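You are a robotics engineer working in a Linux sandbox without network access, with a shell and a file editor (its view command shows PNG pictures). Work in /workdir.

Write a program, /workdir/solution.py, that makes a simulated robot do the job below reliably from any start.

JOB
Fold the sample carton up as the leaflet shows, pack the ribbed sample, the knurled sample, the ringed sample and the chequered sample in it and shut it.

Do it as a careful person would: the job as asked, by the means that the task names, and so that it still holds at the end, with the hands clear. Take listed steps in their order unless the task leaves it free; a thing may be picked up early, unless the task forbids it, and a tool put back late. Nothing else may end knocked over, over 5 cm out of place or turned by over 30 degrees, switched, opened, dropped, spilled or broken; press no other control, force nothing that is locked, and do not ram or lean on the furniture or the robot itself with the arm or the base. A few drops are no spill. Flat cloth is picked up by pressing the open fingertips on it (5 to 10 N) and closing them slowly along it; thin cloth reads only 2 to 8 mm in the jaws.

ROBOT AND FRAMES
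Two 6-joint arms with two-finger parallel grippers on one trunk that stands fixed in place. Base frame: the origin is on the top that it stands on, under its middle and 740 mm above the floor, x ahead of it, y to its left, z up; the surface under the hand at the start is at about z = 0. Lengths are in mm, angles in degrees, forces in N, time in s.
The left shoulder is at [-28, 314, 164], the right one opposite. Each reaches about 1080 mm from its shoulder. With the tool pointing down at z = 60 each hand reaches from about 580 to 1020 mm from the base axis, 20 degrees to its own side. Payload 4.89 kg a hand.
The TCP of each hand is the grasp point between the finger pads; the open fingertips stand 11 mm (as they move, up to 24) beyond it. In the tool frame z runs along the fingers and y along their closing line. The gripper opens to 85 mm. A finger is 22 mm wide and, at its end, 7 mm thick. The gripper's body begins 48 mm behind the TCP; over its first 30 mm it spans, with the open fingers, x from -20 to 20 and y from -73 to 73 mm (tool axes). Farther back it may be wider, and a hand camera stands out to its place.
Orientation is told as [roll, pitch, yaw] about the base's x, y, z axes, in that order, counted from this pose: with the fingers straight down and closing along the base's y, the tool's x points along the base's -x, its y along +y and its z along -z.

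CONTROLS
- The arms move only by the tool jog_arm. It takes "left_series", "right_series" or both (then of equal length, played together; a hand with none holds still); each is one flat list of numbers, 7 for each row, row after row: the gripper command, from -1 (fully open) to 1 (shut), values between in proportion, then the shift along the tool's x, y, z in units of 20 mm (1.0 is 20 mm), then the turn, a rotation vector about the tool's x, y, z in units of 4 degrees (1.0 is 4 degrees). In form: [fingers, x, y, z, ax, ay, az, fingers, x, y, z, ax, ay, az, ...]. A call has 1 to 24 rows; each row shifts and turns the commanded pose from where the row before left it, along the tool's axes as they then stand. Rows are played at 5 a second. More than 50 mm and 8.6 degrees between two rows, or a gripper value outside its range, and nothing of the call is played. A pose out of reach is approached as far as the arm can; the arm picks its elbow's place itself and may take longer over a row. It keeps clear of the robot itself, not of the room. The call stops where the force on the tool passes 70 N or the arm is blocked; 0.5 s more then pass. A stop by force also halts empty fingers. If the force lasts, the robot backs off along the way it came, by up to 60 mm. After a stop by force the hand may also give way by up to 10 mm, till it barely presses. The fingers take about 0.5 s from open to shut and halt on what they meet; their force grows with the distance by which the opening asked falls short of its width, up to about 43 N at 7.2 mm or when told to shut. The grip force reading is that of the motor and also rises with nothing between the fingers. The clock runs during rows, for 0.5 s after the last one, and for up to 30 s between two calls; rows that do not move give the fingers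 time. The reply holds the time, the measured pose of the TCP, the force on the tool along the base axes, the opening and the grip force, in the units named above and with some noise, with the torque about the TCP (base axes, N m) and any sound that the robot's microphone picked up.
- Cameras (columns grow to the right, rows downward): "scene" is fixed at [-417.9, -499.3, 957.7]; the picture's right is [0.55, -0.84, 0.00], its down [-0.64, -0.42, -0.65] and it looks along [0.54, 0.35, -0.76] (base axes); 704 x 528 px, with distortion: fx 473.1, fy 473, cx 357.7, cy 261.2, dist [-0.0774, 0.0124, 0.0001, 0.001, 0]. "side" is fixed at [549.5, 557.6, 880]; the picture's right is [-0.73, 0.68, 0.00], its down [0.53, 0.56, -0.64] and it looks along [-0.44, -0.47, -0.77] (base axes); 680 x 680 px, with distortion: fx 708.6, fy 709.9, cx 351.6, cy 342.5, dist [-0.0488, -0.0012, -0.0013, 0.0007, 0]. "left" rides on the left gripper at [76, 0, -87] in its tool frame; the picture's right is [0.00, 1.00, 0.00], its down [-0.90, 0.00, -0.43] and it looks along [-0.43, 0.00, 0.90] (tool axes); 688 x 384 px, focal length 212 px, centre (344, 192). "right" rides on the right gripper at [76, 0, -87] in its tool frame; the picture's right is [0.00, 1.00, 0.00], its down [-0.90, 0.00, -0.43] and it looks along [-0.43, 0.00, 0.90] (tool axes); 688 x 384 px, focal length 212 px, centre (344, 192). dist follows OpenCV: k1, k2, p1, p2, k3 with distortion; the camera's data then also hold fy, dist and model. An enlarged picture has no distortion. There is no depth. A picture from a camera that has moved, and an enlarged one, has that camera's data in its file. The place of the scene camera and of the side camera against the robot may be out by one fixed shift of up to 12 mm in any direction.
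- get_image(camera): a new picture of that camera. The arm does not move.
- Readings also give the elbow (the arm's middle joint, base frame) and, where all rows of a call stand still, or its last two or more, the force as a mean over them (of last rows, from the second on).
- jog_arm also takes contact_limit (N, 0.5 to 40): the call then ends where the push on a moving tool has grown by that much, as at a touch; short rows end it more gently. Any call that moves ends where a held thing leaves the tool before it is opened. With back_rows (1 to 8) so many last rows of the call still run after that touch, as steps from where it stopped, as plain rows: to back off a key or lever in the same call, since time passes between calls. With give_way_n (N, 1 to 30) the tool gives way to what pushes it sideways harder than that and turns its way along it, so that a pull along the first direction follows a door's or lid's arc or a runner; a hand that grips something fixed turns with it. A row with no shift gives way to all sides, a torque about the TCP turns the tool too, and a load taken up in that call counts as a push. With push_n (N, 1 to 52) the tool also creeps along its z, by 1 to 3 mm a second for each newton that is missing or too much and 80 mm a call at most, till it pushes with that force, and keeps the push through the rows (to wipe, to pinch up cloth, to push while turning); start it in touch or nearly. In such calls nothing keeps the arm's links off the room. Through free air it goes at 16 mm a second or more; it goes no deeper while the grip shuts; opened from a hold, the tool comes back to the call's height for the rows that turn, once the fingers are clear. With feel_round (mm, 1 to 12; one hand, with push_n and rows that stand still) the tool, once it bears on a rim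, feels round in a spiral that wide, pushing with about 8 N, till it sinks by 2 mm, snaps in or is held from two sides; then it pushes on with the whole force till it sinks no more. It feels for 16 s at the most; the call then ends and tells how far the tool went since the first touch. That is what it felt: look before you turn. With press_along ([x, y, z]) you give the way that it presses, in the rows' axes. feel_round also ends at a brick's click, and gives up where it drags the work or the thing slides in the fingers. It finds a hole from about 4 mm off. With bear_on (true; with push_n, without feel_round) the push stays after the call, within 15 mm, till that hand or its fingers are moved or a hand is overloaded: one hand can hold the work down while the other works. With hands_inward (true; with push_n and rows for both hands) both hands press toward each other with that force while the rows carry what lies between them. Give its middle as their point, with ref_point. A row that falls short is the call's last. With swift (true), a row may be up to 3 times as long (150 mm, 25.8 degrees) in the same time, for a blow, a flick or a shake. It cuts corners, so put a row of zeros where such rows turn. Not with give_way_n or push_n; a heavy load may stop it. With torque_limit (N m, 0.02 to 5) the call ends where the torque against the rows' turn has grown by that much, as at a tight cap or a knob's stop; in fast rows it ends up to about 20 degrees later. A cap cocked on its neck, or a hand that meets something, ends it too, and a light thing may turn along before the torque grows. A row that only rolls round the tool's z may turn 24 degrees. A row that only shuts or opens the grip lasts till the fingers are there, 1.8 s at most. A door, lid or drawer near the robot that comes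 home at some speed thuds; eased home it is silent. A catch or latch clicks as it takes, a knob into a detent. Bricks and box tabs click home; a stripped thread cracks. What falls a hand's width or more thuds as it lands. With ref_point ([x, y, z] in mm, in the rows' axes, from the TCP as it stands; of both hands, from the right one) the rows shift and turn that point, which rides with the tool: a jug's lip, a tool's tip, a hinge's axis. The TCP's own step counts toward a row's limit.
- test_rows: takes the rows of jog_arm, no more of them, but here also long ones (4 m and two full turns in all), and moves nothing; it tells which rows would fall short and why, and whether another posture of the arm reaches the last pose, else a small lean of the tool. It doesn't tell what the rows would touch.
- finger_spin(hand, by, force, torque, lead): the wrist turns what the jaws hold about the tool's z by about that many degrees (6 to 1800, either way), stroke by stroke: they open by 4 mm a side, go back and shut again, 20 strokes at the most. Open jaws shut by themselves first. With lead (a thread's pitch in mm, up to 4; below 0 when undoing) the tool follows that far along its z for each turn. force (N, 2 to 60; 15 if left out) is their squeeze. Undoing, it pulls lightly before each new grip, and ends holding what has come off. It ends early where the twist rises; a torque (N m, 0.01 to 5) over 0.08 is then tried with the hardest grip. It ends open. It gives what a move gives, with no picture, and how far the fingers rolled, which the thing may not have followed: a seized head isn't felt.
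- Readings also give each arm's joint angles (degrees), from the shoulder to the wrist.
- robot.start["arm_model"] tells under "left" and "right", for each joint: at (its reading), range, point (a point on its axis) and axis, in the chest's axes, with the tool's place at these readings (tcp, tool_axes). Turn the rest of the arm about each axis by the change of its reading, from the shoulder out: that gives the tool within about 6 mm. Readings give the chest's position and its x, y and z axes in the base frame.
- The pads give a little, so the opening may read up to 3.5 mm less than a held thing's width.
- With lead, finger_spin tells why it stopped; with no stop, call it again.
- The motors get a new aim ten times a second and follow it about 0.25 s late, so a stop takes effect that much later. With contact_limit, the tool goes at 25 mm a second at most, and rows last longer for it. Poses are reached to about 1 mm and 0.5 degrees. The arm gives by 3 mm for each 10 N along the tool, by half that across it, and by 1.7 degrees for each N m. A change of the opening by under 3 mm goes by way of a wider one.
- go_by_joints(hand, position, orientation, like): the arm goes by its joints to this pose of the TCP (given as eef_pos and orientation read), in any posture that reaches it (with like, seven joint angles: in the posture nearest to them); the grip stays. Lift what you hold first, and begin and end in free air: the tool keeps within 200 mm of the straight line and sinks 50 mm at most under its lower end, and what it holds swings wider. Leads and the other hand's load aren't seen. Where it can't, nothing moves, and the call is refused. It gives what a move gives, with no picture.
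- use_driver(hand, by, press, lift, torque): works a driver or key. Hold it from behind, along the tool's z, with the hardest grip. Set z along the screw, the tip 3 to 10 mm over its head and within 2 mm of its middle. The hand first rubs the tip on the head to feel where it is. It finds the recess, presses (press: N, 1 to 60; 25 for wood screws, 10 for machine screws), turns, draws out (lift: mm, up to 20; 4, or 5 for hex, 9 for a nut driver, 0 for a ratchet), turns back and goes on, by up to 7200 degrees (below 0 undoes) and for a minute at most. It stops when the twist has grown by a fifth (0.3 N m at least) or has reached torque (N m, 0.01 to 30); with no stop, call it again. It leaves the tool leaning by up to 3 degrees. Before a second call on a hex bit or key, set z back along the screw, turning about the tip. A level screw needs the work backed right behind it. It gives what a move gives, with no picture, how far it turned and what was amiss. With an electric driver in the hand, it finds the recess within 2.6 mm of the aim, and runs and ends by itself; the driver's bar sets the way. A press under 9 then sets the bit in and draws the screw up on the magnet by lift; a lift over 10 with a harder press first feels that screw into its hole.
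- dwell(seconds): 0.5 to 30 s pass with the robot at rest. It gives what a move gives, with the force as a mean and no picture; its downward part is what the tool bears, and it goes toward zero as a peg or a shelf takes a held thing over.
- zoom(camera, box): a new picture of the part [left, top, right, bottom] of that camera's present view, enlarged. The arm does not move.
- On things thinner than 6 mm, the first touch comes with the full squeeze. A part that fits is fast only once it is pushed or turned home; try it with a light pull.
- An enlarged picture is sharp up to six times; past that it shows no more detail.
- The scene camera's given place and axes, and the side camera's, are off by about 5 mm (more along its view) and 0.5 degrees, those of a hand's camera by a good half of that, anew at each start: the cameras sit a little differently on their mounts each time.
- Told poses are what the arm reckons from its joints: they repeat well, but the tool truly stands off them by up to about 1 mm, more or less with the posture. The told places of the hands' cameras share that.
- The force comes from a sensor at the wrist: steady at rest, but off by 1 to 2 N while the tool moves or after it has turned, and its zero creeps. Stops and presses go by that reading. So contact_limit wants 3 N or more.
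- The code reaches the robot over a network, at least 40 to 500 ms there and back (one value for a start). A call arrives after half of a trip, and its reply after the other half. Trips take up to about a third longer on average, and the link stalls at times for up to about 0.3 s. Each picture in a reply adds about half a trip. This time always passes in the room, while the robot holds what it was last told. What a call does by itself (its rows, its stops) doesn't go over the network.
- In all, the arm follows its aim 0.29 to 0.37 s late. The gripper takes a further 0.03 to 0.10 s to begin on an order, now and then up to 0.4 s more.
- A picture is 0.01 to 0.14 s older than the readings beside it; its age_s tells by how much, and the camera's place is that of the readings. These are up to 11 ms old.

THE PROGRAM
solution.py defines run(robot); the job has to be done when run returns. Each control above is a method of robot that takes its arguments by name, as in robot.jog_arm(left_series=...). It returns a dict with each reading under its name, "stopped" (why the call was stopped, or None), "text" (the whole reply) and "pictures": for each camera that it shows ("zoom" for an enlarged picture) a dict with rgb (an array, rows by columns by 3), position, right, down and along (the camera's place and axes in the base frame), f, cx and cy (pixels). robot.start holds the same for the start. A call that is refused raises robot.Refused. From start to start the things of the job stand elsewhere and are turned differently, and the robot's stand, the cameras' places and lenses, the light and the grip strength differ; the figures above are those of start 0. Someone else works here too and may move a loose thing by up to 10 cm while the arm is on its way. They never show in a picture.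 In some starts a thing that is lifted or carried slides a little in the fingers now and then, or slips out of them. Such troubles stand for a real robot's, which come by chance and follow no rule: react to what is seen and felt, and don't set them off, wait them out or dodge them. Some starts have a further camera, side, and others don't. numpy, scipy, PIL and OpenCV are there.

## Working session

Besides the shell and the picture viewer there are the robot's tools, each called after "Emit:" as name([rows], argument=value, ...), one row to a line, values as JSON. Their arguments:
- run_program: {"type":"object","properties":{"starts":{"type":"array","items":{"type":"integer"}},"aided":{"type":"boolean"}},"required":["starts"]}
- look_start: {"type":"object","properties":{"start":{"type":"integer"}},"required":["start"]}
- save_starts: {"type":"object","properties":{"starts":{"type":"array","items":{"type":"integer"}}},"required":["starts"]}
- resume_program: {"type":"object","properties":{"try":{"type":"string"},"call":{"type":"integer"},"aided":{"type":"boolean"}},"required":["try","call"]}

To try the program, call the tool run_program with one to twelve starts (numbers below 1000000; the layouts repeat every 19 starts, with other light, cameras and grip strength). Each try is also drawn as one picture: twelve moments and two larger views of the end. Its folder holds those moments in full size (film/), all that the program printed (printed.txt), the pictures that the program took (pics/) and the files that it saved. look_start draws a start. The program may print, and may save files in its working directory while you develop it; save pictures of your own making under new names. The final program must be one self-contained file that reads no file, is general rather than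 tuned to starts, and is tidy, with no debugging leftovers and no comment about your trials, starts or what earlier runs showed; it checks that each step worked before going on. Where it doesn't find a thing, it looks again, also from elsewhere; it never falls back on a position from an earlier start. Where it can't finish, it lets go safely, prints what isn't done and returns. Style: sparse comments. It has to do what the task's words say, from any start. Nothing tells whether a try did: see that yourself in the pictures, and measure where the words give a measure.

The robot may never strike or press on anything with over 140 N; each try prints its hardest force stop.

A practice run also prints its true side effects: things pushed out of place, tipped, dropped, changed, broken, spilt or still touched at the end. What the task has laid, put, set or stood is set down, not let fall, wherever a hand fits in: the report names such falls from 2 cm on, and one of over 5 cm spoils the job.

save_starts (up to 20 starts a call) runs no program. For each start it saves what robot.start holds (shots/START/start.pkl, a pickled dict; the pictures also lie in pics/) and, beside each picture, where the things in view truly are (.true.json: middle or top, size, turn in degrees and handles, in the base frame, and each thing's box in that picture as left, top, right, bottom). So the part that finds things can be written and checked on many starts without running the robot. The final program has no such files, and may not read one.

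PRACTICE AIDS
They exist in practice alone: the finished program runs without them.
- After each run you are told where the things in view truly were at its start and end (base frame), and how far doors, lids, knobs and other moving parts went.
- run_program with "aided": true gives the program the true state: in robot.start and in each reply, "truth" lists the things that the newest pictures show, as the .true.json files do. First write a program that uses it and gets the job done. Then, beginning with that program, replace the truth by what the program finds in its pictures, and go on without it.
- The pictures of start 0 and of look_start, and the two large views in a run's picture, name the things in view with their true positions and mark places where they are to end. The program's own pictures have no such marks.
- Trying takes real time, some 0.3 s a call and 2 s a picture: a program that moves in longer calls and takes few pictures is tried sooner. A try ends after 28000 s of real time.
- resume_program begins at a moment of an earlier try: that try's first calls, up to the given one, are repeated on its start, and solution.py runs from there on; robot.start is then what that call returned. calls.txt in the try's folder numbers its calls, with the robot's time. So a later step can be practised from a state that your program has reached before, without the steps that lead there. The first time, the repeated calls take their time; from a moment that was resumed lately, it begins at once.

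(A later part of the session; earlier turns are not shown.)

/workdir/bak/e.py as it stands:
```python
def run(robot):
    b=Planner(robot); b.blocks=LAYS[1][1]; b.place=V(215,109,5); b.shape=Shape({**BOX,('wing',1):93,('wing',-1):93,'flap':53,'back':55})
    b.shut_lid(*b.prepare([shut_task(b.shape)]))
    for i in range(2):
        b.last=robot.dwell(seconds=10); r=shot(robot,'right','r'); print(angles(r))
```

```bash
cd /workdir && cat plan.py dbg.py e.py
```

```text
POSTS = ((0, 0, 47, 4, 75), (0, 0, 80, 70, 150), (-25, 0, 55, 150, 400), (60, 420, 78, 4, 400), (60, -420, 78, 4, 400))
HOLDS = [(tool(level(cam), level(way), tilt), tilt) for tilt in (0, 15, 30, 42) for way in range(0, 360 if tilt else 1, 45)
         for cam in range(0, 360, 90)]


FAR = [i for i in range(18) if i not in (0, 5)]


class Holds:
    """The ways a shut finger can press on the given spots without meeting a raised panel."""

    def __init__(self, spots, shapes):
        holds = [(V(*s) - Z * tip_corner(R, -Z)[2], R, 0., k, tilt) for k, s in enumerate(spots) for R, tilt in HOLDS
                 if tilt < 40 or s[2] > 3]
        hands = Path(x[:3] for x in holds).arm('left').hand
        free = np.min([s.gap(hands[:, FAR]) - 6 for s in shapes] + [s.gap(hands + (0, 0, 8, 0)) for s in shapes], 0) > 4
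        holds = [x for x, ok in zip(holds, free) if ok]
        self.spots, self.poses, self.balls = spots, Path(x[:3] for x in holds), hands[free]
        self.spot, self.tilt = np.array([x[3:] for x in holds]).T


class Task:
    """One fold: the paths that would do it, the spots that hold the carton meanwhile, the shapes it goes through."""

    def __init__(self, name, ways, shapes, then=(), then_args=()):
        self.name, self.shapes, self.then, self.then_args = name, shapes, then, then_args
        self.then_keys = then and Path(x for p in then for x in p)
        self.ways = sorted(ways, key=lambda w: w['cost'])
        for w in self.ways:
            path = w['path'].dense(60, 25)
            w['keys'] = path[np.unique(np.linspace(0, len(path) - 1, 12).astype(int))]
        self.keys = Path(x for w in self.ways for x in w['keys'])
        self.cuts = np.cumsum([0] + [len(w['keys']) for w in self.ways])
        self.holds = Holds(sorted({s for w in self.ways for s in w['spots']}), shapes)

    def partners(self, way):
        """The holds that suit a way and keep clear of its hand."""
        if 'partners' not in way:
            i = np.flatnonzero(np.isin(self.holds.spot, [self.holds.spots.index(s) for s in way['spots']]))
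            for hand in way['keys'].arm('left').hand:
                i = i[gap(self.holds.balls[i], hand) > 3]
            way['partners'] = i
        return way['partners']


def pinches(shape):
    """The ways the open fingers can straddle a raised wall to take the carton along."""
    walls = [(X * s * 82.5, Y) for s in (1, -1) if shape.folds.get(('side', s), 0) > 70]
    walls += [(Y * 83, X)] * (shape.folds.get('inner', 0) > 80)
    grips = Path((p + along * d + Z * 28, tool(along * cam, along, tilt), 36.)
                 for p, along in walls for d in (0, 32, -32) for cam in (1, -1) for tilt in (0, 15, -15, 30, -30))
    return grips[shape.gap(grips.arm('left').hand) > 0]


class Planner(Cell):
    def carton_room(self, shape, at):
        """How far the carton, at each of these places, keeps off the things and posts around it."""
        at = np.reshape(at, (-1, 3))
        xy = (shape.rim[:, 0] + 1j * shape.rim[:, 1]) * np.exp(1j * np.radians(at[:, 2:])) + at[:, :1] + 1j * at[:, 1:2]
        z = shape.rim[:, 2]
        balls = np.stack([xy.real, xy.imag, z + 0 * xy.real, 0 * xy.real], -1).astype(np.float32)
        d = [block_gap(balls, b) for b in self.blocks] + [at[:, 0] - 5, 450 - xy.imag.max(1)]
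        d += [abs(xy[:, (z > low) & (z < high)] - x - 1j * y).min(1, initial=999) - r for x, y, r, low, high in POSTS]
        return np.min(d, 0)

    def slides(self, a, b):
        n = 2 + int(max(np.hypot(*(b - a)[:2]) / 10, abs(b - a)[2] / 2))
        room = self.carton_room(self.shape, np.linspace(a, b, n))
        return room.min() >= min(7, room[0] - .5)

    def places(self):
        """The places that the carton can be slid to, nearest first, and the place before each on its way."""
        turns = np.arange(-20, 21) * 7.5 * bool(self.shape.raised)
        steps = np.stack(np.meshgrid(np.arange(-17, 18) * 20, np.arange(-19, 20) * 20, np.unique(turns)), -1).reshape(-1, 3)
        far = np.linalg.norm(steps * (1, 1, 2.5), axis=1)
        grid = self.place + steps[far.argsort()]
        keep = ((grid > (10, -40, -110)) & (grid < (340, 340, 60))).all(1)
        keep[0] = True
        grid, far = grid[keep], np.sort(far)[keep]
        room = self.carton_room(self.shape, grid)
        grid = grid[room >= np.minimum(9, room[0] - .5 + far / 12)]
        a, b = cKDTree(grid / (20, 20, 7.5)).query_pairs(1.8, output_type='ndarray').T
        cost = np.linalg.norm((grid[a] - grid[b]) * (1, 1, 1.5), axis=1)
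        far, before = dijkstra(csr_matrix((cost, (a, b)), (len(grid),) * 2), False, 0, True)
        order = far.argsort()[:np.isfinite(far).sum()]
        return grid, order[np.rint((grid[order, 2] - self.place[2]) / 7.5) % 2 == 0], before

    def effort(self, h, holds, q):
        cost = abs(q - self.at[h].arm(h).q).max(1) / 4 + holds.tilt / 3
        return cost - 25 * (self.holder == h) * self.stays(h, holds.poses.placed(self.place))

    def stays(self, h, poses):
        return (np.linalg.norm(poses.tip - self.at[h].tip, axis=1) < 9) & (abs(poses.R - self.at[h].R).max((1, 2)) < .08)

    def fit(self, task, at, need, cross):
        """The cheapest pair of way and hold with that much room, at one place of the carton."""
        found = []
        for W, H in (('left', 'right'), ('right', 'left')):
            A = task.keys.placed(at).arm(W)
            room = np.minimum.reduceat(self.free(A), task.cuts[:-1])
            B = None
            for k in np.flatnonzero(room >= need):
                way, rows = task.ways[k], slice(task.cuts[k], task.cuts[k + 1])
                if abs(np.diff(A.q[rows], axis=0)).max() > 120:
                    continue
                if task.then and self.follow(task, way, W, at)[0] < need:
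                    continue
                if B is None:
                    B = task.holds.poses.placed(at).arm(H)
                    held, cost = self.free(B), self.effort(H, task.holds, B.q)
                i = task.partners(way)
                crossed = (B.hand[:, -4, 1] - A.hand[rows, -4, 1].mean()) * SIDE[W]
                i = i[(held[i] >= need) & (crossed[i] < cross)]
                r = np.minimum(held[i], room[k])
                for balls in A.all[rows]:
                    r = np.minimum(r, gap(B.all[i], balls))
                    i, r = i[r >= need], r[r >= need]
                if len(i):
                    c = cost[i] + way['cost'] - 1.5 * np.minimum(r, 25) + abs(A.q[rows][0] - self.at[W].arm(W).q).max() / 8
                    c += np.clip(crossed[i] + 60, 0, 250) / 3
                    j = c.argmin()
                    found.append((c[j], task, W, way, task.holds.poses[i[j]], r[j]))
                    if sum(f[2] == W for f in found) >= 4:
                        break
        for f in sorted(found, key=lambda f: f[0])[:3]:
            if self.reachable({f[2]: f[3]['path'][0].placed(at), OTHER[f[2]]: f[4].placed(at)}):
                return f

    def follow(self, task, way, W, at):
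        """The best second part of a task for the hand that held the carton, and its room."""
        H = OTHER[W]
        B, stay = task.then_keys.placed(at).arm(H), way['stay'].placed(at).arm(W).all
        room = np.min([self.free(B)] + [gap(B.all, balls) for balls in stay], 0).reshape(len(task.then), -1).min(1)
        turn = abs(B.q - self.at[H].arm(H).q).max(1).reshape(len(task.then), -1)[:, 0]
        upright = task.then_keys.R[:, 2, 2].reshape(len(task.then), -1)[:, 0] ** 2
        return room.max(), (turn / 20 - np.minimum(room, 22) - 15 * upright).argsort()

    def reachable(self, goals):
        return any(all(self.best_route(h, PARK[h], goals[h], other, False)[0] > 6 for h, other in ((a, PARK[b]), (b, goals[a])))
                   for a, b in (('left', 'right'), ('right', 'left')))

    def plan(self, tasks):
        """The nearest place of the carton at which one of the tasks can be done, and the way there."""
        tried = self.place[None], [0], None
        for need, cross, most in ((8, 60, 1), (14, 40, 260), (8, 60, 600), (4, 140, 600), (1, 500, 2000)):
            grid, order, before = tried = tried if most == 1 or tried[2] is not None else self.places()
            room = [np.min([self.carton_room(s, grid[order]) for s in t.shapes], 0) for t in tasks]
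            fits = np.array(room) > np.where(np.array(order) > 0, 10, 3)
            for k in np.flatnonzero(fits.any(0))[:most]:
                found = [f for f in (self.fit(t, grid[order[k]], need, cross) for t, ok in zip(tasks, fits[:, k]) if ok) if f]
                if found:
                    way = [order[k]]
                    while way[0]:
                        way.insert(0, before[way[0]])
                    return min(found, key=lambda f: f[0])[1:], grid[way]
        raise Failed('the arms cannot get at the %s' % (tasks[0].name,))

    def straighten(self, way):
        """The same way of the carton in few legs and even steps."""
        out, i = [way[0]], 0
        while i < len(way) - 1:
            j = max(j for j in range(i + 1, len(way)) if j == i + 1 or self.slides(way[i], way[j]))
            n = 1 + int(max(np.hypot(*(way[j] - way[i])[:2]) / 14, abs(way[j] - way[i])[2] / 3))
            out += list(np.linspace(way[i], way[j], n + 1)[1:])
            i = j
        return out

    def grip_for(self, way):
        """The hand and grip that take the carton farthest along its way, and how far."""
        grips = pinches(self.shape) if self.shape.raised else Holds(BASE_SPOTS, [self.shape]).poses
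        found = []
        for h in SIDE:
            arms = [grips.placed(at).arm(h) for at in way]
            parked = PARK[OTHER[h]].arm(OTHER[h]).all
            room = np.array([np.minimum(self.free(A), gap(A.all, parked)) for A in arms])
            smooth = abs(np.diff([A.q for A in [arms[0]] + arms], axis=0)).max(2) < 40
            good = np.cumprod((room > 6) & smooth, 0)
            cost = -99 * good.sum(0) - np.minimum(np.where(good, room, 99).min(0), 25) - 60 * grips.R[:, 2, 2] ** 2
            cost += abs(arms[0].q - self.at[h].arm(h).q).max(1) / 10
            if not self.shape.raised:
                cost += np.linalg.norm(grips.tip[:, :2], axis=1) / 2
            found += [(cost[i], h, grips[i], good[:, i].sum()) for i in cost.argsort()[:6]]
        for _, h, grip, n in sorted(found, key=lambda f: f[0]):
            if n > 1 and self.best_route(h, PARK[h], grip.placed(self.place), PARK[OTHER[h]], False)[0] > 4:
                return h, grip, n
        raise Failed('no hand can move the carton')

    def carry(self, way):
        """Slides the carton over the table: by a wall if one stands, else under a pressing finger."""
        way = self.straighten(way)
        h, grip, n = self.grip_for(way)
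        self.release()
        above = grip.shifted(Z * (50 if self.shape.raised else 12))
        self.arrange({h: above.placed(self.place), OTHER[h]: PARK[OTHER[h]]})
        idle = self.force(h)[2]
        if self.shape.raised:
            thick = 10.5 if abs(grip.tip[0, 1] - 83) < 1 else 3
            held = pose(grip.tip[0], grip.R[0], thick - 3)
            self.must({h: (grip + held[[0, 0, 0]]).placed(self.place)}, step=20)
            print('  pinched', self.last[h + '_grip_width'])
        else:
            grip, held = grip.shifted(Z * 3), grip.shifted(-Z * 6)
            self.must({h: grip.placed(self.place)})
            self.must({h: held[[0, 0]].placed(self.place)}, step=1.2)
        self.must({h: Path(x for at in [*way[:n], way[n - 1]] for x in held.placed(at))})
        print('  slid', self.force(h))
        self.place = way[n - 1]
        self.must({h: (grip[[0, 0]] + above).placed(self.place)})
        self.at[h] = self.read(h)

    def prepare(self, tasks):
        """Places the carton, holds it down and brings the other hand to the start of one of the tasks."""
        for _ in range(8):
            (task, W, way, hold, room), route = self.plan(tasks)
            print('plan', task.name, W, route[-1], 'cost %.0f room %.0f' % (way['cost'], room), len(route), 't %.0f' % self.last['time_s'])
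            if len(route) == 1:
                break
            self.carry(route)
            self.locate()
        H, hold = OTHER[W], hold.placed(self.place)
        goals = {W: way['path'][0].placed(self.place)}
        if not (self.holder == H and self.stays(H, hold)[0]):
            self.release()
            goals[H] = hold.shifted(Z * 2.5)
        self.arrange(goals)
        if H in goals:
            self.hold(H, 40 if hold.tip[0, 2] < 30 else 20)
        return task, W, way

    def fold_panel(self, task, W, way, seconds=9):
        out, args = PANELS[task.name][2], way['args']
        d, over = self.bear(W, pry_path(*args).placed(self.place)[0], rv(Z, self.place[2]) @ out, 17)
        fold = fold_path(*args, way['top']).placed(self.place).shifted(d)
        self.move(W, pry_path(*args, over).placed(self.place).shifted(d) + fold[0]); show(self, W, '  pried', KEY[task.name])
        self.move(W, fold[1:] + fold[[-1] * 2]); self.last = self.robot.dwell(seconds=seconds); show(self, W, '  over', KEY[task.name])
        self.move(W, fold[[-3, -5, -7, -8, -9]] + fold[-9].shifted(rv(Z, self.place[2]) @ out * 6 + Z * 50))

    def fold_ear(self, task, W, way):
        self.must({W: way['path'].placed(self.place)})

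    def fold_front(self, task, W, way):
        H, (u, R), K = OTHER[W], way['args'], 'fw wt iw ls lfe'
        d, over = self.bear(W, stand_path(u, R).placed(self.place)[0], rv(Z, self.place[2]) @ Y, 13)
        roll = roll_path(u, R).placed(self.place).shifted(d)
        stand = stand_path(u, R, over).placed(self.place).shifted(d)
        print('  front', u, R[:, 2], over)
        self.must({W: stand[:10]}); show(self, W, '  stand', K)
        self.must({W: stand[10:18]}); show(self, W, '  stand', K)
        self.must({W: stand[18:] + roll[0]}); show(self, W, '  rest', K)
        cuts = [1, 10, 16, 19, 22, 24, 26, 28, 30, len(roll)]
        heard = ''
        for i, j in zip(cuts, cuts[1:]):
            self.must({W: roll[i:j]}); show(self, W, '  roll', K); heard += self.last.get('heard') or ''
        self.shape = self.shape.but(BOX)
        if heard.count('click') < 2:
            self.must({W: pose(roll.tip[-1], roll.R[-1], 13)[[0, 0]]})
            self.release()
            self.holder = W
            press = task.then[self.follow(task, way, W, self.place)[1][0]].placed(self.place).shifted(d)
            self.arrange({H: press})
            self.holder = None
            idle = self.force(H)[2]
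            for dz in range(8, 30, 3):
                self.must({H: press.shifted(-Z * dz)[[0, 0]]}, step=1.5); show(self, H, '  press', K)
                if self.force(H)[2] - idle > 36:
                    break
            self.must({H: press.shifted(Z * 10)})
        self.must({W: pose(roll.tip[-1], roll.R[-1], 34)[[0, 0, 0]]})
        self.must({W: self.at[W].shifted(-self.at[W].R[0, :, 2] * 60)}); show(self, W, '  free', K)

    def pack(self, foot, yaw, slots):
        """Sets the sample that stands at foot into one of the free slots."""
        self.release()
        found = []
        for h in SIDE:
            rest = PARK[OTHER[h]]
            options = [(k, tilt) for k in range(4) for tilt in (0, 15, -15, 30, -30)]
            picks = Path(x for k, tilt in options for x in sample_pose(foot, level(yaw + 90 * k), 1, tilt, 64.))
            A = picks.arm(h)
            room = np.minimum(self.free(A, 1), gap(A.all, rest.arm(OTHER[h]).all))
            for i, (k, tilt) in enumerate(options):
                for n, (p, across) in enumerate(slots):
                    for cam in (1, -1):
                        put = sample_pose(p + Z * 3, across, cam, tilt, 54.).placed(self.place)
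                        r = min(room[i], self.room(h, put, rest)[0], 20)
                        found.append((abs(tilt) / 2 + 6 * (k % 2) + 3 * n - 3 * r + abs(A.q[i] - put.arm(h).q).max() / 15, r, h, picks[i], put, n))
        _, r, h, pick, put, n = min(found, key=lambda f: f[0])
        print('plan pack', h, 'room %.0f' % r, n, pick.R[0, :, 2])
        self.arrange({h: pick.shifted(Z * 50), OTHER[h]: PARK[OTHER[h]]})
        held = pose(pick.tip[0], pick.R[0], 36.)
        self.must({h: pick.shifted(Z * 8) + pick.shifted(Z * 3) + pick[[0, 0]] + held[[0, 0, 0]]})
        self.must({h: held.shifted(Z * 80)}, step=25, carrying=True); show(self, h, '  lifted', 'x')
        self.loaded = h
        put = pose(put.tip[0], put.R[0], 36.)
        self.arrange({h: put.shifted(Z * 75)})
        self.must({h: put.shifted(Z * 8)[[0, 0]]}, step=18, carrying=True)
        self.move(h, put.shifted(-Z * 3), step=1.5, contact_limit=3, carrying=True); show(self, h, '  put %.1f' % (self.read(h).tip[0, 2] - put.tip[0, 2]), 'x')
        self.loaded = None
        free = pose(self.at[h].tip[0] + Z * .5, self.at[h].R[0], 54.)
        self.must({h: free[[0, 0, 0]] + free.shifted(Z * 75)}, step=25)
        del slots[n]

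    def raise_lid(self, task, W, way):
        path = way['path'].placed(self.place)
        self.must({W: path[1:5]}, step=20); show(self, W, '  pinch', 'lid bw llw rlw')
        self.must({W: path[5:26]}); show(self, W, '  up', 'lid bw llw rlw')
        self.last = self.robot.dwell(seconds=8)
        self.must({W: path[26:]}); show(self, W, '  free', 'lid bw llw rlw')

    def shut_lid(self, task, W, way):
        H, (u, R), K = OTHER[W], way['args'], 'lid bw lf llw rlw'
        lid = lambda angles: Path(x for a in angles for x in lid_pose(u, R, a)).placed(self.place)
        print('  hold', to_carton(self.place, self.at[H].tip[0]), rv(Z, -self.place[2]) @ self.at[H].R[0, :, 2], rv(Z, -self.place[2]) @ self.at[H].R[0, :, 0])
        for i, j in ((1, 10), (10, 17), (17, 20), (20, 22), (22, 30)):
            self.must({W: way['path'][i:j].placed(self.place)}); show(self, W, '  over', K)
        self.release(); show(self, W, '  let go', K)
        self.shape, self.holder = task.shapes[-1], W
        k = self.follow(task, way, W, self.place)[1][0]
        self.arrange({H: task.then[k][0].placed(self.place)})
        self.holder = None
        tuck = lambda angles: Path(x for a, f in angles for x in tuck_pose(*task.then_args[k], a, f)).placed(self.place)
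        print('  tuck', task.then_args[k][0], task.then_args[k][1][:, 2], u, R[:, 2])
        self.must({W: lid([58, 60, 62, 64, 66, 68, 68])}); show(self, W, '  low', K)
        self.must({H: tuck([(68, 25)]).shifted(Z * 8) + tuck((68, f) for f in (25, 40, 50, 58, 66, 74, 74))}); show(self, H, '  tuck', K)
        self.must({H: tuck((68, f) for f in (82, 90, 96, 102, 102))}); show(self, H, '  tuck', K); show(self, W, '  W', K)
        down = [70, 72, 74, 76, 78, 79, 79]
        self.must({W: lid(down), H: tuck((a, 102) for a in down)}); show(self, H, '  in', K)
        self.must({H: self.at[H].shifted(rv(Z, self.place[2]) @ Y * 20 + Z * 6)}, step=7); show(self, W, '  out', K)
        self.must({W: lid([82, 85, 88, 90, 92, 92])}); show(self, W, '  home', K)
        self.must({W: self.at[W].shifted(rv(Z, self.place[2]) @ -Y * 6) + self.at[W].shifted(-self.at[W].R[0, :, 2] * 70)}, step=10); show(self, W, '  off', K)
def pl(r):
    c,yaw,_=carton(r); return (c[0],c[1],yaw%360-180)
def show(b,h,tag,keys=None):
    a=angles(b.last)
    if keys: a=' '.join(x for x in a.split() if x.split('=')[0] in keys.split())
    t=b.last['text']; snd=b.last.get('heard','')
    print(tag,'t%.0f'%b.last['time_s'],'F',b.force(h),'w',b.last[h+'_grip_width'],carton(b.last),a,snd)
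def shot(robot,cam,name,box=None):
    r = robot.zoom(camera=cam, box=box) if box else robot.get_image(camera=cam)
    cv2.imwrite(name + '.png', r['pictures']['zoom' if box else cam]['rgb'][:, :, ::-1]); return r
B6=[(453,102,-86,210,96.5,270,146),(310,-293,160,158,45,25,False)]
DRY=False
KEY={'flap':'lf','front':'fw wt iw lfe rfe ls rs'}
for s,c in ((1,'l'),(-1,'r')):
    KEY['side',s]=c+'s'; KEY['wing',s]=c+'lw'; KEY['ear',s,1]=c+'s '+c+'fe'; KEY['ear',s,-1]=c+'s '+c+'be'
def locate(self):
    if DRY: return
    r=self.last
    for cam in ('left','right','side','scene'):
        if carton(r): break
        r=self.robot.get_image(camera=cam)
    p=V(*pl(r)); print('  located',p,'off',p-self.place); self.place=p
Planner.locate=locate
LAYS=[((20.0, 165.0, -15.0), [(410.0, 188.0, -100.0, 210.0, 96.5, 270.0, 146.0), (199.1, -230.9, -154.9, 158.0, 45.0, 25.0, 0.0)]), ((167.0, 182.0, -30.0), [(478.0, 69.0, -104.0, 210.0, 96.5, 270.0, 146.0), (289.3, -255.1, -168.1, 158.0, 45.0, 25.0, 0.0)]), ((72.0, 180.0, -24.0), [(449.0, 85.0, -80.0, 210.0, 96.5, 270.0, 146.0), (287.6, -299.3, 29.4, 158.0, 45.0, 25.0, 0.0)]), ((35.0, 168.0, 4.0), [(425.0, 103.0, -81.0, 210.0, 96.5, 270.0, 146.0), (133.3, -263.7, 170.4, 158.0, 45.0, 25.0, 0.0)]), ((41.0, 228.0, 17.0), [(454.0, 117.0, -88.0, 210.0, 96.5, 270.0, 146.0), (213.1, -295.5, -77.3, 158.0, 45.0, 25.0, 0.0)]), ((175.0, 230.0, -6.0), [(480.0, 76.0, -91.0, 210.0, 96.5, 270.0, 146.0), (166.0, -232.5, 148.5, 158.0, 45.0, 25.0, 0.0)]), ((210.0, 164.0, -1.0), [(453.0, 102.0, -86.0, 210.0, 96.5, 270.0, 146.0), (309.6, -293.2, 159.5, 158.0, 45.0, 25.0, 0.0)]), ((47.0, 225.0, -29.0), [(385.0, 34.0, -100.0, 210.0, 96.5, 270.0, 146.0), (130.7, -290.5, -8.8, 158.0, 45.0, 25.0, 0.0)]), ((89.0, 235.0, 25.0), [(400.0, 143.0, -83.0, 210.0, 96.5, 270.0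, 146.0), (253.0, -264.9, 61.2, 158.0, 45.0, 25.0, 0.0)]), ((83.0, 182.0, -22.0), [(461.0, 125.0, -90.0, 210.0, 96.5, 270.0, 146.0), (298.6, -253.9, -164.5, 158.0, 45.0, 25.0, 0.0)]), ((80.0, 219.0, -2.0), [(443.0, 68.0, -72.0, 210.0, 96.5, 270.0, 146.0), (159.5, -274.2, 3.3, 158.0, 45.0, 25.0, 0.0)]), ((110.0, 233.0, -13.0), [(443.0, 93.0, -88.0, 210.0, 96.5, 270.0, 146.0), (290.3, -269.0, -28.8, 158.0, 45.0, 25.0, 0.0)]), ((72.0, 182.0, -12.0), [(492.0, 83.0, -75.0, 210.0, 96.5, 270.0, 146.0), (282.5, -291.5, 168.9, 158.0, 45.0, 25.0, 0.0)]), ((37.0, 165.0, -8.0), [(390.0, 105.0, -97.0, 210.0, 96.5, 270.0, 146.0), (206.3, -242.9, -26.3, 158.0, 45.0, 25.0, 0.0)]), ((15.0, 216.0, -7.0), [(437.0, 119.0, -100.0, 210.0, 96.5, 270.0, 146.0), (152.0, -231.7, -171.7, 158.0, 45.0, 25.0, 0.0)]), ((171.0, 216.0, 12.0), [(426.0, 121.0, -77.0, 210.0, 96.5, 270.0, 146.0), (230.2, -247.8, -3.5, 158.0, 45.0, 25.0, 0.0)]), ((102.0, 204.0, 11.0), [(453.0, 14.0, -99.0, 210.0, 96.5, 270.0, 146.0), (116.5, -241.1, -177.5, 158.0, 45.0, 25.0, 0.0)]), ((66.0, 236.0, 34.0), [(465.0, 109.0, -91.0, 210.0, 96.5, 270.0, 146.0), (291.6, -219.8, -160.2, 158.0, 45.0, 25.0, 0.0)]), ((29.0, 201.0, 11.0), [(450.0, 109.0, -78.0, 210.0, 96.5, 270.0, 146.0), (150.3, -244.8, 164.5, 158.0, 45.0, 25.0, 0.0)])]
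BOX={'front':90,'top':90,'inner':90,**{('side',s):90 for s in (1,-1)},**{('ear',s,t):87 for s in (1,-1) for t in (1,-1)}}
def begin(robot,lay=None):
    b=Planner(robot); b.shape=Shape({}); b.place=V(*pl(robot.start))
    b.blocks=(LAYS[lay] if lay is not None else min(LAYS,key=lambda l:np.abs(V(*l[0])-b.place).sum()))[1]
    if lay is None: b.must({h: b.at[h].shifted(Z*max(0,345-b.at[h].tip[0,2])) for h in SIDE})
    return b
def lid_task(shape,name):
    return panel_task(shape,name,43,102,(0,30,-30),LID_SPOTS) if name=='flap' else panel_task(shape,name,43,158,(-232,-208,-256),LID_SPOTS)
def now(b,name):
    n={'side':'side','ear':'ear','wing':'lid wing'}
    return 99
def run(robot):
    b=begin(robot); things=parts(robot.start)
    todo=[1,-1]
    while todo:
        task,W,way=b.prepare([panel_task(b.shape,('side',s),50,153,(0,30,-30,60,-60),BASE_SPOTS) for s in todo])
        b.fold_panel(task,W,way); b.shape=b.shape.but({task.name:86,('ear',task.name[1],1):-10,('ear',task.name[1],-1):-10}); todo.remove(task.name[1]); show(b,W,'  done',KEY[task.name]); b.locate()
    todo=[(s,t) for s in (1,-1) for t in (1,-1)]
    while todo:
        task,W,way=b.prepare([ear_task(b.shape,*k) for k in todo])
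        b.fold_ear(task,W,way); b.shape=b.shape.but({task.name:85}); todo.remove(task.name[1:]); show(b,W,'  done',KEY[task.name]); b.locate()
    b.fold_front(*b.prepare([wall_task(b.shape)])); b.locate()
    todo=[('wing',1),('wing',-1),'flap']
    while todo:
        task,W,way=b.prepare([lid_task(b.shape,k) for k in todo])
        b.fold_panel(task,W,way,.5 if task.name=='flap' else 9); b.shape=b.shape.but({task.name:53 if task.name=='flap' else 93}); todo.remove(task.name); show(b,W,'  done',KEY[task.name]); b.locate()
    b.raise_lid(*b.prepare([lift_task(b.shape)])); b.shape=b.shape.but({'back':55}); b.locate()
    slots=list(SLOTS)
    for k in 'ribbed knurled ringed chequered'.split():
        t=things.get(k+' sample')
        if t: b.pack(V(*t['centre'][:2],7),t['yaw'],slots); b.locate()
    b.shut_lid(*b.prepare([shut_task(b.shape)]))
    b.arrange(PARK)
    r=shot(robot,'scene','r'); print(angles(r))
```

Emit:
run_program(starts=[1], aided=true)

```text
start 1: the program crashed; ended at 584 s after 190 calls; force stops 0; side effects: parcel right dust is still touched; picture: runs/045_start1/film.png
truly, at the start (base frame, mm): sample carton middle [167.0, 182.0, 2.0], turned 150.0 degrees; ribbed sample middle [179.0, -278.0, 16.0], turned -75.0 degrees; sample carton inside top [166.0, 180.0, 3.0], turned 150.0 degrees; knurled sample middle [254.0, -263.0, 16.0], turned -80.0 degrees; ringed sample middle [328.0, -247.0, 16.0], turned -76.0 degrees; chequered sample middle [402.0, -231.0, 16.0], turned -80.0 degrees; sample carton leaflet middle [478.0, 69.0, 133.0], turned -104.0 degrees; sample carton left front ear middle [316.0, 227.0, 2.0], turned to -0.0 degrees (shut 90.0, open 0.0); sample carton left side middle [260.0, 129.0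, 2.0], turned to -0.0 degrees (shut 90.0, open 0.0)
truly, at the end (base frame, mm): sample carton middle [270.0, 202.0, 5.0], turned 81.0 degrees; ribbed sample middle [179.0, -278.0, 16.0], turned -75.0 degrees; sample carton inside top [269.0, 203.0, 6.0], turned 81.0 degrees; knurled sample middle [254.0, -263.0, 16.0], turned -80.0 degrees; ringed sample middle [328.0, -247.0, 16.0], turned -76.0 degrees; chequered sample middle [402.0, -231.0, 16.0], turned -80.0 degrees; sample carton right side middle [283.0, 285.0, 31.0], turned to 86.6 degrees (shut 90.0, open 0.0); sample carton right front ear middle [363.0, 242.0, 35.0], turned to 84.7 degrees (shut 90.0, open 0.0); sample carton right back ear middle [193.0, 270.0, 29.0], turned to 82.9 degrees (shut 90.0, open 0.0); sample carton front wall middle [378.0, 185.0, 20.0], turned to 25.7 degrees (shut 90.0, open 0.0); sample carton wall top middle [403.0, 181.0, 34.0], turned to 3.3 degrees (shut 90.0, open 0.0); sample carton inner wall middle [427.0, 177.0, 49.0], turned to 2.3 degrees (shut 90.0, open 0.0); sample carton left front ear middle [352.0, 127.0, 40.0], turned to 69.4 degrees (shut 90.0, open 0.0); sample carton back wall middle [160.0, 220.0, 2.0], turned to 1.7 degrees (shut 90.0, open 0.0); sample carton left side middle [255.0, 116.0, 30.0], turned to 75.1 degrees (shut 90.0, open 0.0); sample carton left back ear middle [172.0, 157.0, 34.0], turned to 78.5 degrees (shut 90.0, open 0.0)
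truly, parts that move: sample carton left front ear turns from 90 (shut) to 0 (open) degrees: -0 at the start, -27.9 to 145.3 on the way, 69.4 at the end; sample carton left side turns from 90 (shut) to 0 (open) degrees: -0 at the start, -0 to 146.7 on the way, 75.1 at the end; sample carton back wall turns from 90 (shut) to 0 (open) degrees: -0 at the start, -1.7 to 2.1 on the way, 1.7 at the end; sample carton right back ear turns from 90 (shut) to 0 (open) degrees: 0 at the start, -24.8 to 153.5 on the way, 82.9 at the end; sample carton right side turns from 90 (shut) to 0 (open) degrees: -0 at the start, -0 to 145.1 on the way, 86.6 at the end; sample carton left back ear turns from 90 (shut) to 0 (open) degrees: 0 at the start, -27.9 to 129.1 on the way, 78.5 at the end; sample carton lid turns from 90 (shut) to 0 (open) degrees: 0 at the start, -0.3 to 1.1 on the way, 0 at the end; sample carton right lid wing turns from 90 (shut) to 0 (open) degrees: 0 at the start, 0 to 140.1 on the way, 82.7 at the end
.  16.]
plan ('wing', 1) left [ 197.  195. -108.] cost 30 room 18 3 t 415
  pinched 8.0
  slid [-0.8 -0.4  0.8]
  located [194. 179. -99.] off [ -3. -16.   9.]
plan ('wing', 1) right [234. 219. -99.] cost 30 room 14 3 t 430
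  pinched 8.0
  slid [-0.7 -0.5  0.3]
  located [224. 204. -97.] off [-10. -15.   2.]
plan ('wing', 1) left [224. 204. -97.] cost 30 room 11 1 t 439
  bear dz -0.7 True felt 13.8 is [ 0.1  5.5 -0.3]
  pried t484 F [-0.2 -0.3 -0.3] w 0.0 ([225.0, 204.0, 2.0], 82.0, 0) llw=21 
  over t498 F [ 0.1 -2.7  2.6] w 0.0 ([225.0, 204.0, 2.0], 82.0, 0) llw=155 
  done t500 F [ 0.2 -0.2  0.1] w 0.0 ([225.0, 204.0, 2.0], 82.0, 0) llw=92 
  located [225. 204. -98.] off [ 1.  0. -1.]
plan flap left [285. 204. -98.] cost 30 room 15 4 t 500
  pinched 8.0
  slid [-0.6 -0.1  0.5]
  located [225. 200. -98.] off [-60.  -4.   0.]
plan flap left [285. 200. -98.] cost 30 room 15 4 t 520
  pinched 8.0
  slid [-1.5 -0.5  1.1]
  located [263. 202. -99.] off [-22.   2.  -1.]
plan flap left [283. 202. -99.] cost 30 room 14 2 t 529
  pinched 8.0
  slid [-0.7 -0.6  0.7]
  located [265. 202. -99.] off [-18.   0.   0.]
plan flap left [285. 202. -99.] cost 30 room 16 2 t 538
  pinched 8.0
  slid [-0.9 -0.2  0.7]
  located [268. 202. -99.] off [-17.   0.   0.]
plan flap left [288. 202. -99.] cost 15 room 14 2 t 546
  pinched 8.0
  slid [-1.  -0.8  0.4]
  located [270. 202. -99.] off [-18.   0.   0.]
plan flap left [290. 202. -99.] cost 30 room 15 2 t 554
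  pinched 8.0
  slid [-1.4 -0.6  0.4]
  located [271. 202. -99.] off [-19.   0.   0.]
plan flap left [291. 202. -99.] cost 15 room 14 2 t 562
  pinched 8.0
  slid [-0.4 -0.7  0.8]
  located [273. 202. -99.] off [-18.   0.   0.]
plan flap left [293. 202. -99.] cost 15 room 16 2 t 570
  pinched 2.8
  slid [ 1.3  5.8 -0.2]
  located [270. 202. -99.] off [-23.   0.   0.]
ROOM -7.4549713134765625
Traceback (most recent call last):
  File "solution.py", line 1065, in run
    task,W,way=b.prepare([lid_task(b.shape,k) for k in todo])
               ~~~~~~~~~^^^^^^^^^^^^^^^^^^^^^^^^^^^^^^^^^^^^^
  File "solution.py", line 911, in prepare
    self.arrange(goals)
    ~~~~~~~~~~~~^^^^^^^
  File "solution.py", line 644, in arrange
    raise Failed('no clear way for the arms')
<run_path>.Failed: no clear way for the arms
```

```bash
cd /workdir && cat runs/045_start1/printed.txt | cut -c1-220 | head -150
```

```text
plan ('side', 1) right [167. 182. -30.] cost 0 room 21 1 t 1
  bear dz -0.2 True felt 14.9 is [ 2.2 -0.5 -0.1]
  pried t22 F [-0.1  0.1 -0.2] w 0.0 ([167.0, 182.0, 1.0], 151.0, 0) ls=19 
  over t36 F [ 5.4 -5.   9.1] w 0.0 ([167.0, 182.0, 1.0], 151.0, 0) ls=147 
  done t38 F [ 0.1  0.1 -0.6] w 0.0 ([167.0, 182.0, 1.0], 151.0, 0) ls=87 
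  located [167. 182. -29.] off [0. 0. 1.]
plan ('side', -1) left [167. 182. -29.] cost 15 room 30 1 t 38
  bear dz -0.5 True felt 15.5 is [ 0.8 -0.7 -0.3]
  pried t56 F [-0.2 -0.3 -0.3] w 0.0 ([170.0, 182.0, 1.0], 151.0, 0) rs=16 
  over t70 F [-3.4  2.7  8.9] w 0.0 ([170.0, 182.0, 1.0], 151.0, 0) rs=145 
  done t72 F [ 0.6  0.6 -0.6] w 0.0 ([170.0, 182.0, 1.0], 151.0, 0) rs=86 
  located [170. 182. -29.] off [3. 0. 0.]
plan ('ear', -1, -1) left [170. 182. -29.] cost 15 room 13 1 t 72
  slip-stop 10
  done t92 F [-1.2  0.4 -1.1] w 30.0 ([170.0, 182.0, 1.0], 152.0, 0) rbe=84 rs=86 
  located [170. 182. -28.] off [0. 0. 1.]
plan ('ear', 1, 1) left [170. 182. -28.] cost 0 room 18 1 t 92
  done t120 F [-0.8  0.5 -0.9] w 30.0 ([170.0, 180.0, 2.0], 151.0, 0) lfe=83 ls=87 
  located [170. 180. -29.] off [ 0. -2. -1.]
plan ('ear', 1, -1) right [170. 180. -29.] cost 15 room 26 1 t 120
  slip-stop 22
  done t143 F [ 0.6 -2.1  4.3] w 30.0 ([171.0, 180.0, 2.0], 151.0, 0) lbe=80 ls=88 
  located [171. 180. -29.] off [1. 0. 0.]
plan ('ear', -1, 1) right [171. 180. -74.] cost 15 room 17 7 t 143
  pinched 2.8
  slid [-4.5 -6.6  0.5]
  located [170. 180. -74.] off [-1.  0.  0.]
plan ('ear', -1, 1) right [170. 180. -74.] cost 0 room 18 1 t 168
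  done t192 F [ 0.  -0.1 -0.3] w 30.0 ([170.0, 181.0, 2.0], 107.0, 0) rfe=85 rs=87 
  located [170. 181. -73.] off [0. 1. 1.]
plan front right [170. 181. -73.] cost 0 room 14 1 t 192
  bear dz -0.9 True felt 12.0 is [-2.3 -1.3  0.6]
  front 42 [ 0.  0. -1.] 2.99515198344114
  stand t213 F [6.9 0.2 0.9] w 0.0 ([168.0, 181.0, 1.0], 106.0, 0) fw=8 iw=11 lfe=83 ls=88 wt=11 
  stand t215 F [-0.1  0.6 -0.3] w 0.0 ([168.0, 181.0, 1.0], 106.0, 0) fw=1 iw=-2 lfe=83 ls=88 wt=-1 
  rest t217 F [-0.2 -0.2  0.1] w 0.0 ([168.0, 181.0, 1.0], 106.0, 0) fw=1 iw=-1 lfe=83 ls=88 wt=-1 
  roll t219 F [ 0.   0.1 -0.4] w 0.0 ([168.0, 181.0, 1.0], 106.0, 0) fw=1 iw=-1 lfe=83 ls=88 wt=-1 
  roll t221 F [-0.1  0.3 -0.1] w 0.0 ([168.0, 181.0, 1.0], 106.0, 0) fw=1 iw=-1 lfe=83 ls=88 wt=-1 
  roll t223 F [-0.1 -0.1 -0.1] w 23.9 ([168.0, 181.0, 1.0], 106.0, 0) fw=1 iw=-1 lfe=83 ls=88 wt=-1 
  roll t224 F [-0.5  0.   0.2] w 50.0 ([168.0, 181.0, 1.0], 106.0, 0) fw=1 iw=-1 lfe=83 ls=88 wt=-1 
  roll t225 F [-0.2  0.  -0.1] w 50.0 ([168.0, 181.0, 1.0], 106.0, 0) fw=1 iw=-1 lfe=83 ls=88 wt=-1 
  roll t226 F [-0.1  0.2 -0.4] w 50.0 ([168.0, 181.0, 1.0], 106.0, 0) fw=1 iw=-1 lfe=83 ls=88 wt=-1 
  roll t228 F [-0.3 -0.1  0.1] w 45.2 ([168.0, 181.0, 1.0], 106.0, 0) fw=1 iw=-1 lfe=83 ls=88 wt=-0 
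  roll t229 F [-0.3  0.3  0.4] w 30.0 ([168.0, 181.0, 1.0], 106.0, 0) fw=1 iw=-1 lfe=83 ls=88 wt=-0 
  roll t231 F [-0.1  0.   0.3] w 6.0 ([168.0, 181.0, 1.0], 106.0, 0) fw=1 iw=-1 lfe=91 ls=87 wt=-0 
  press t240 F [-2.9 -2.1  0.4] w 0.0 ([167.0, 181.0, 2.0], 106.0, 0) fw=1 iw=-1 lfe=86 ls=86 wt=-0 
  press t242 F [-3.  -1.9  0.6] w 0.0 ([167.0, 181.0, 2.0], 106.0, 0) fw=1 iw=-1 lfe=86 ls=86 wt=-0 
  press t243 F [-3.5 -1.5  0.6] w 0.0 ([167.0, 181.0, 2.0], 106.0, 0) fw=1 iw=-1 lfe=86 ls=86 wt=-0 
  press t244 F [-3.  -2.4  2.8] w 0.0 ([166.0, 182.0, 2.0], 107.0, 0) fw=1 iw=-1 lfe=86 ls=86 wt=-0 
  press t246 F [-3.3 -2.6  8. ] w 0.0 ([166.0, 184.0, 2.0], 107.0, 0) fw=1 iw=-1 lfe=86 ls=86 wt=0 
  press t247 F [-4.3 -1.9 18.4] w 0.0 ([166.0, 184.0, 2.0], 107.0, 0) fw=0 iw=-1 lfe=86 ls=86 wt=0 
  press t248 F [-4.6 -1.8 28.3] w 0.0 ([166.0, 184.0, 3.0], 107.0, 1) fw=1 iw=-1 lfe=87 ls=86 wt=0 
  press t250 F [-4.9 -2.  35.3] w 0.0 ([166.0, 184.0, 4.0], 107.0, 2) fw=2 iw=-1 lfe=88 ls=86 wt=0 
  free t253 F [ 0.   0.7 -0.8] w 34.0 ([166.0, 184.0, 2.0], 107.0, 0) fw=1 iw=-1 lfe=83 ls=86 wt=0 
  located [166. 184. -73.] off [-4.  3.  0.]
plan ('wing', -1) left [166. 184. -73.] cost 15 room 9 1 t 253
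  bear dz -0.9 True felt 14.0 is [-0.1  0.8 -0.9]
  pried t289 F [ 0.2 -0.3  0. ] w 0.0 ([166.0, 184.0, 2.0], 107.0, 0) rlw=18 
  over t302 F [-0.1  3.9  2.1] w 0.0 ([166.0, 184.0, 2.0], 107.0, 0) rlw=140 
  done t304 F [ 0.1  0.1 -0.2] w 0.0 ([166.0, 184.0, 2.0], 107.0, 0) rlw=83 
  located [166. 184. -73.] off [0. 0. 0.]
plan ('wing', 1) left [ 166.  224. -103.] cost 30 room 19 5 t 304
  pinched 7.1
  slid [ 0.  -0.4  0.6]
  located [138. 186. -77.] off [-28. -38.  26.]
plan ('wing', 1) left [ 198.  186. -107.] cost 30 room 20 5 t 349
  pinched 6.4
  slid [-0.6  0.2  0.7]
  located [158. 170. -80.] off [-40. -16.  27.]
plan ('wing', 1) right [218. 250. -80.] cost 30 room 14 5 t 364
  pinched 20.4
  slid [-0.6 -0.1 -0.4]
  located [137. 158. -79.] off [-81. -92.   1.]
plan ('wing', 1) left [ 217.  158. -109.] cost 30 room 21 5 t 380
  pinched 11.2
  slid [-0.2  2.2  7.8]
  located [158. 150. -94.] off [-59.  -8.  15.]
plan ('wing', 1) left [ 198.  190. -109.] cost 30 room 18 3 t 400
  pinched 8.0
  slid [-0.6 -0.5  0.7]
  located [157. 155. -93.] off [-41. -35.  16.]
plan ('wing', 1) left [ 197.  195. -108.] cost 30 room 18 3 t 415
  pinched 8.0
  slid [-0.8 -0.4  0.8]
  located [194. 179. -99.] off [ -3. -16.   9.]
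plan ('wing', 1) right [234. 219. -99.] cost 30 room 14 3 t 430
  pinched 8.0
  slid [-0.7 -0.5  0.3]
  located [224. 204. -97.] off [-10. -15.   2.]
plan ('wing', 1) left [224. 204. -97.] cost 30 room 11 1 t 439
  bear dz -0.7 True felt 13.8 is [ 0.1  5.5 -0.3]
  pried t484 F [-0.2 -0.3 -0.3] w 0.0 ([225.0, 204.0, 2.0], 82.0, 0) llw=21 
  over t498 F [ 0.1 -2.7  2.6] w 0.0 ([225.0, 204.0, 2.0], 82.0, 0) llw=155 
  done t500 F [ 0.2 -0.2  0.1] w 0.0 ([225.0, 204.0, 2.0], 82.0, 0) llw=92 
  located [225. 204. -98.] off [ 1.  0. -1.]
plan flap left [285. 204. -98.] cost 30 room 15 4 t 500
  pinched 8.0
  slid [-0.6 -0.1  0.5]
  located [225. 200. -98.] off [-60.  -4.   0.]
plan flap left [285. 200. -98.] cost 30 room 15 4 t 520
  pinched 8.0
  slid [-1.5 -0.5  1.1]
  located [263. 202. -99.] off [-22.   2.  -1.]
plan flap left [283. 202. -99.] cost 30 room 14 2 t 529
  pinched 8.0
  slid [-0.7 -0.6  0.7]
  located [265. 202. -99.] off [-18.   0.   0.]
plan flap left [285. 202. -99.] cost 30 room 16 2 t 538
  pinched 8.0
  slid [-0.9 -0.2  0.7]
  located [268. 202. -99.] off [-17.   0.   0.]
plan flap left [288. 202. -99.] cost 15 room 14 2 t 546
  pinched 8.0
  slid [-1.  -0.8  0.4]
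  located [270. 202. -99.] off [-18.   0.   0.]
plan flap left [290. 202. -99.] cost 30 room 15 2 t 554
  pinched 8.0
  slid [-1.4 -0.6  0.4]
  located [271. 202. -99.] off [-19.   0.   0.]
plan flap left [291. 202. -99.] cost 15 room 14 2 t 562
  pinched 8.0
  slid [-0.4 -0.7  0.8]
  located [273. 202. -99.] off [-18.   0.   0.]
plan flap left [293. 202. -99.] cost 15 room 16 2 t 570
  pinched 2.8
  slid [ 1.3  5.8 -0.2]
  located [270. 202. -99.] off [-23.   0.   0.]
ROOM -7.4549713134765625
Traceback (most recent call last):
  File "solution.py", line 1065, in run
    task,W,way=b.prepare([lid_task(b.shape,k) for k in todo])
               ~~~~~~~~~^^^^^^^^^^^^^^^^^^^^^^^^^^^^^^^^^^^^^
  File "solution.py", line 911, in prepare
    self.arrange(goals)
    ~~~~~~~~~~~~^^^^^^^
  File "solution.py", line 644, in arrange
    raise Failed('no clear way for the arms')
<run_path>.Failed: no clear way for the arms
```

View /workdir/runs/045_start1/film.png

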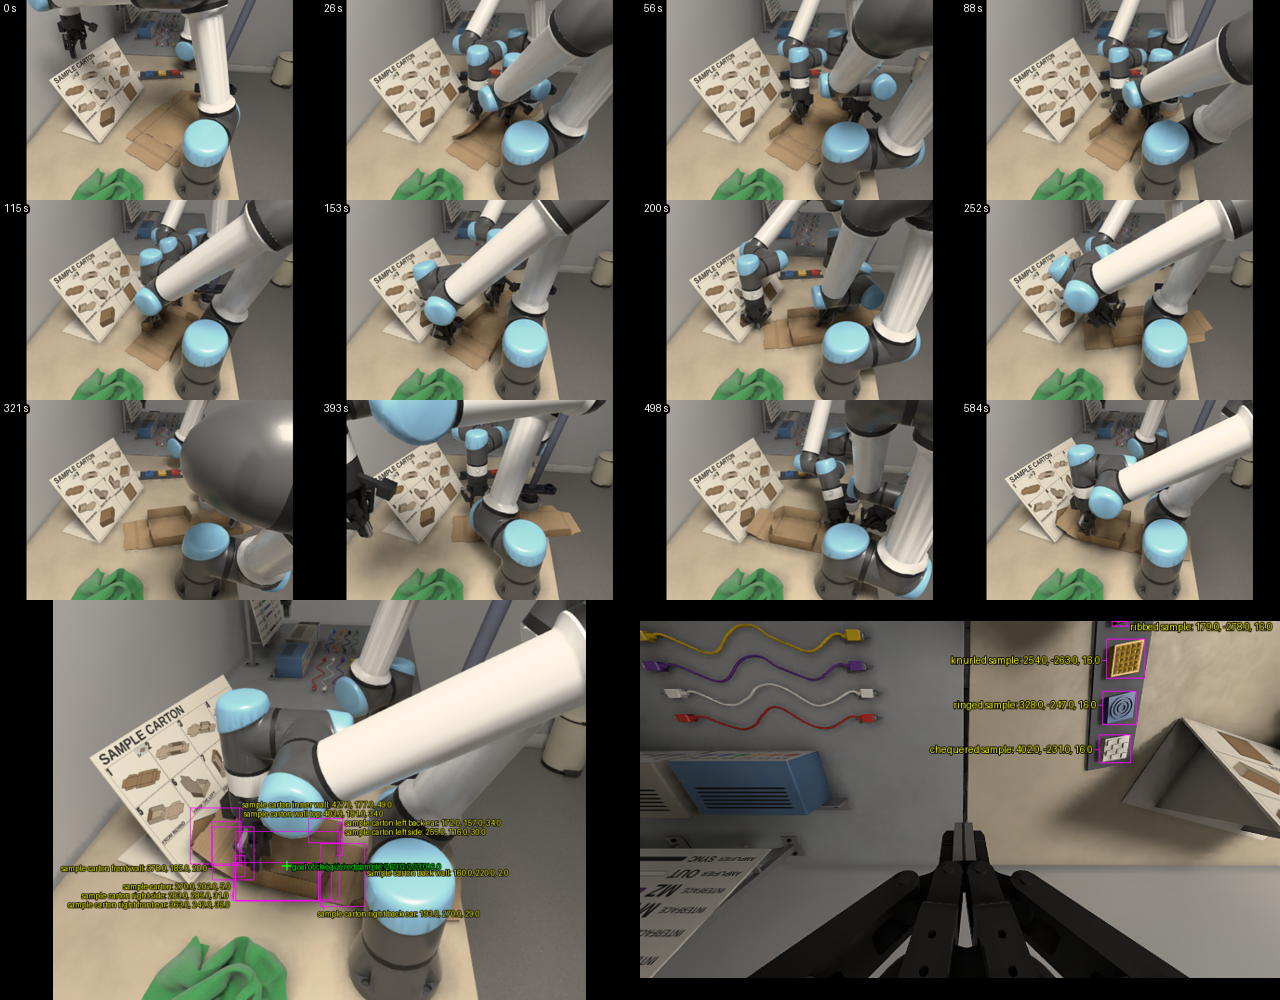

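```bash
cd /workdir && ls runs/033_start1 runs/036_start1 bak tmp; cat runs/033_start1/printed.txt | cut -c1-200 | head -70; grep -n "" runs/045_start1/calls.txt | sed -n 60,90p | cut -c1-200
```

```text
bak:
act.py
chk.py
chk2.py
core.py
dbg.py
dry.py
e.py
kin.py
layouts.py
lib0.py
model.py
mont.py
ops.py
plan.py
solution.py
vis.py

runs/033_start1:
calls.txt
film
film.png
l.png
pics
printed.txt
solution.py

runs/036_start1:
calls.txt
film
film.png
l.png
l0.png
pics
printed.txt
solution.py
z.png

tmp:
a.py
a.txt
b.txt
d1.py
d2.py
dry_up.py
e_lid.py
ear-1_b.png
ear-1_c.png
ear-1_d.png
ear1_b.png
ear1_c.png
ear1_d.png
o10
plan_v1.py
r.png
scene0.png
scene12.png
scene18.png
scene6.png
side0.png
side12.png
side18.png
side6.png
table.py
v.png
  bear dz -0.3 True felt 16.0 is [1.3 0.3 0.5]
8 [202.   21.7] [6.6 0.3] 0.0 6 6 5 78 84 
12 [198.9  32.3] [7.3 0.8] 0.0 9 9 8 78 84 
17 [204.3   7.8] [7.  0.2] 0.0 1 3 3 78 84 
20 [209.4   0.1] [-0.2 -0.4] 0.0 1 1 1 78 84 
2 [204.9   1.2] [ 3.7 -0.3] 0.0 2 1 1 78 84 
6 [202.6  17.6] [ 5.7 -0.2] 0.0 7 5 4 78 84 
8 [198.4  31.4] [6.  0.5] 0.0 11 9 8 78 84 
10 [190.3  48. ] [ 3.8 -0.4] 0.0 18 12 10 78 84 
12 [179.8  62.9] [5.1 1.6] 0.0 27 13 12 78 84 
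14 [164.   77.2] [3.3 0.9] 0.0 39 13 12 78 84 
17 [154.6  83.4] [ 1.8 -0.4] 0.0 48 10 10 78 84 
21 [219.4   0. ] [ 0.2 -0.2] 0.0 20 1 1 78 84 
1 [210.1   1.2] [ 5.9 -1. ] 0.0 20 1 1 78 84 
5 [177.8  55.1] [ 8.2 -0.6] 0.0 39 5 4 78 84 
9 [122.5  84.5] [ 6.5 -1.8] 0.0 71 8 7 78 84 
12 [83.4 91.9] [ 7.1 -1.1] 0.0 92 9 8 77 97 
15 [66.7 84.5] [7.2 2.7] 0.0 94 22 13 77 109 
18 [68.4 71.1] [5.1 4.5] 23.9 94 48 12 76 111 
21 [78.1 56.9] [1.8 8.6] 51.2 91 63 26 84 115 
24 [83.5 47.6] [-1.5 16.3] 51.9 86 75 34 92 109 
25 [79.5 40.2] [-11.4  36.3] 51.9 91 32 89 92 107 
26 [77.3 26.8] [-21.9  20. ] 52.8 89 24 106 92 100 
27 [76.3 22.2] [-22.1  23.5] 51.7 89 23 112 92 98 
28 [77.6 20.5] [-17.5  33.7] 47.6 90 24 117 92 96 
29 [87.7 15.1] [15.   7.1] 19.6 90 62 115 88 90 
30 [89.2 13.9] [21.1  2.3] 9.7 90 61 118 88 90 
end [88.9 13.9] [20.6  2.5] 9.7 90 61 118 88 90 
up [84.8 89.9] [ 5.5 -1.2] 30.4 51 36 68 79 85 
60:60 209.0 s jog_arm
61:61 210.1 s jog_arm
62:62 212.8 s jog_arm
63:63 215.1 s jog_arm
64:64 216.6 s jog_arm
65:65 219.1 s jog_arm
66:66 221.0 s jog_arm
67:67 222.9 s jog_arm
68:68 224.2 s jog_arm
69:69 225.4 s jog_arm
70:70 226.5 s jog_arm
71:71 228.2 s jog_arm
72:72 229.3 s jog_arm
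73:73 231.0 s jog_arm
74:74 232.3 s jog_arm
75:75 233.6 s jog_arm
76:76 238.6 s jog_arm
77:77 240.5 s jog_arm
78:78 241.8 s jog_arm
79:79 243.1 s jog_arm
80:80 244.4 s jog_arm
81:81 245.7 s jog_arm
82:82 247.0 s jog_arm
83:83 248.3 s jog_arm
84:84 249.6 s jog_arm
85:85 250.7 s jog_arm
86:86 252.0 s jog_arm
87:87 253.1 s jog_arm
88:88 258.5 s jog_arm
89:89 264.0 s jog_arm
90:90 269.5 s jog_arm
```

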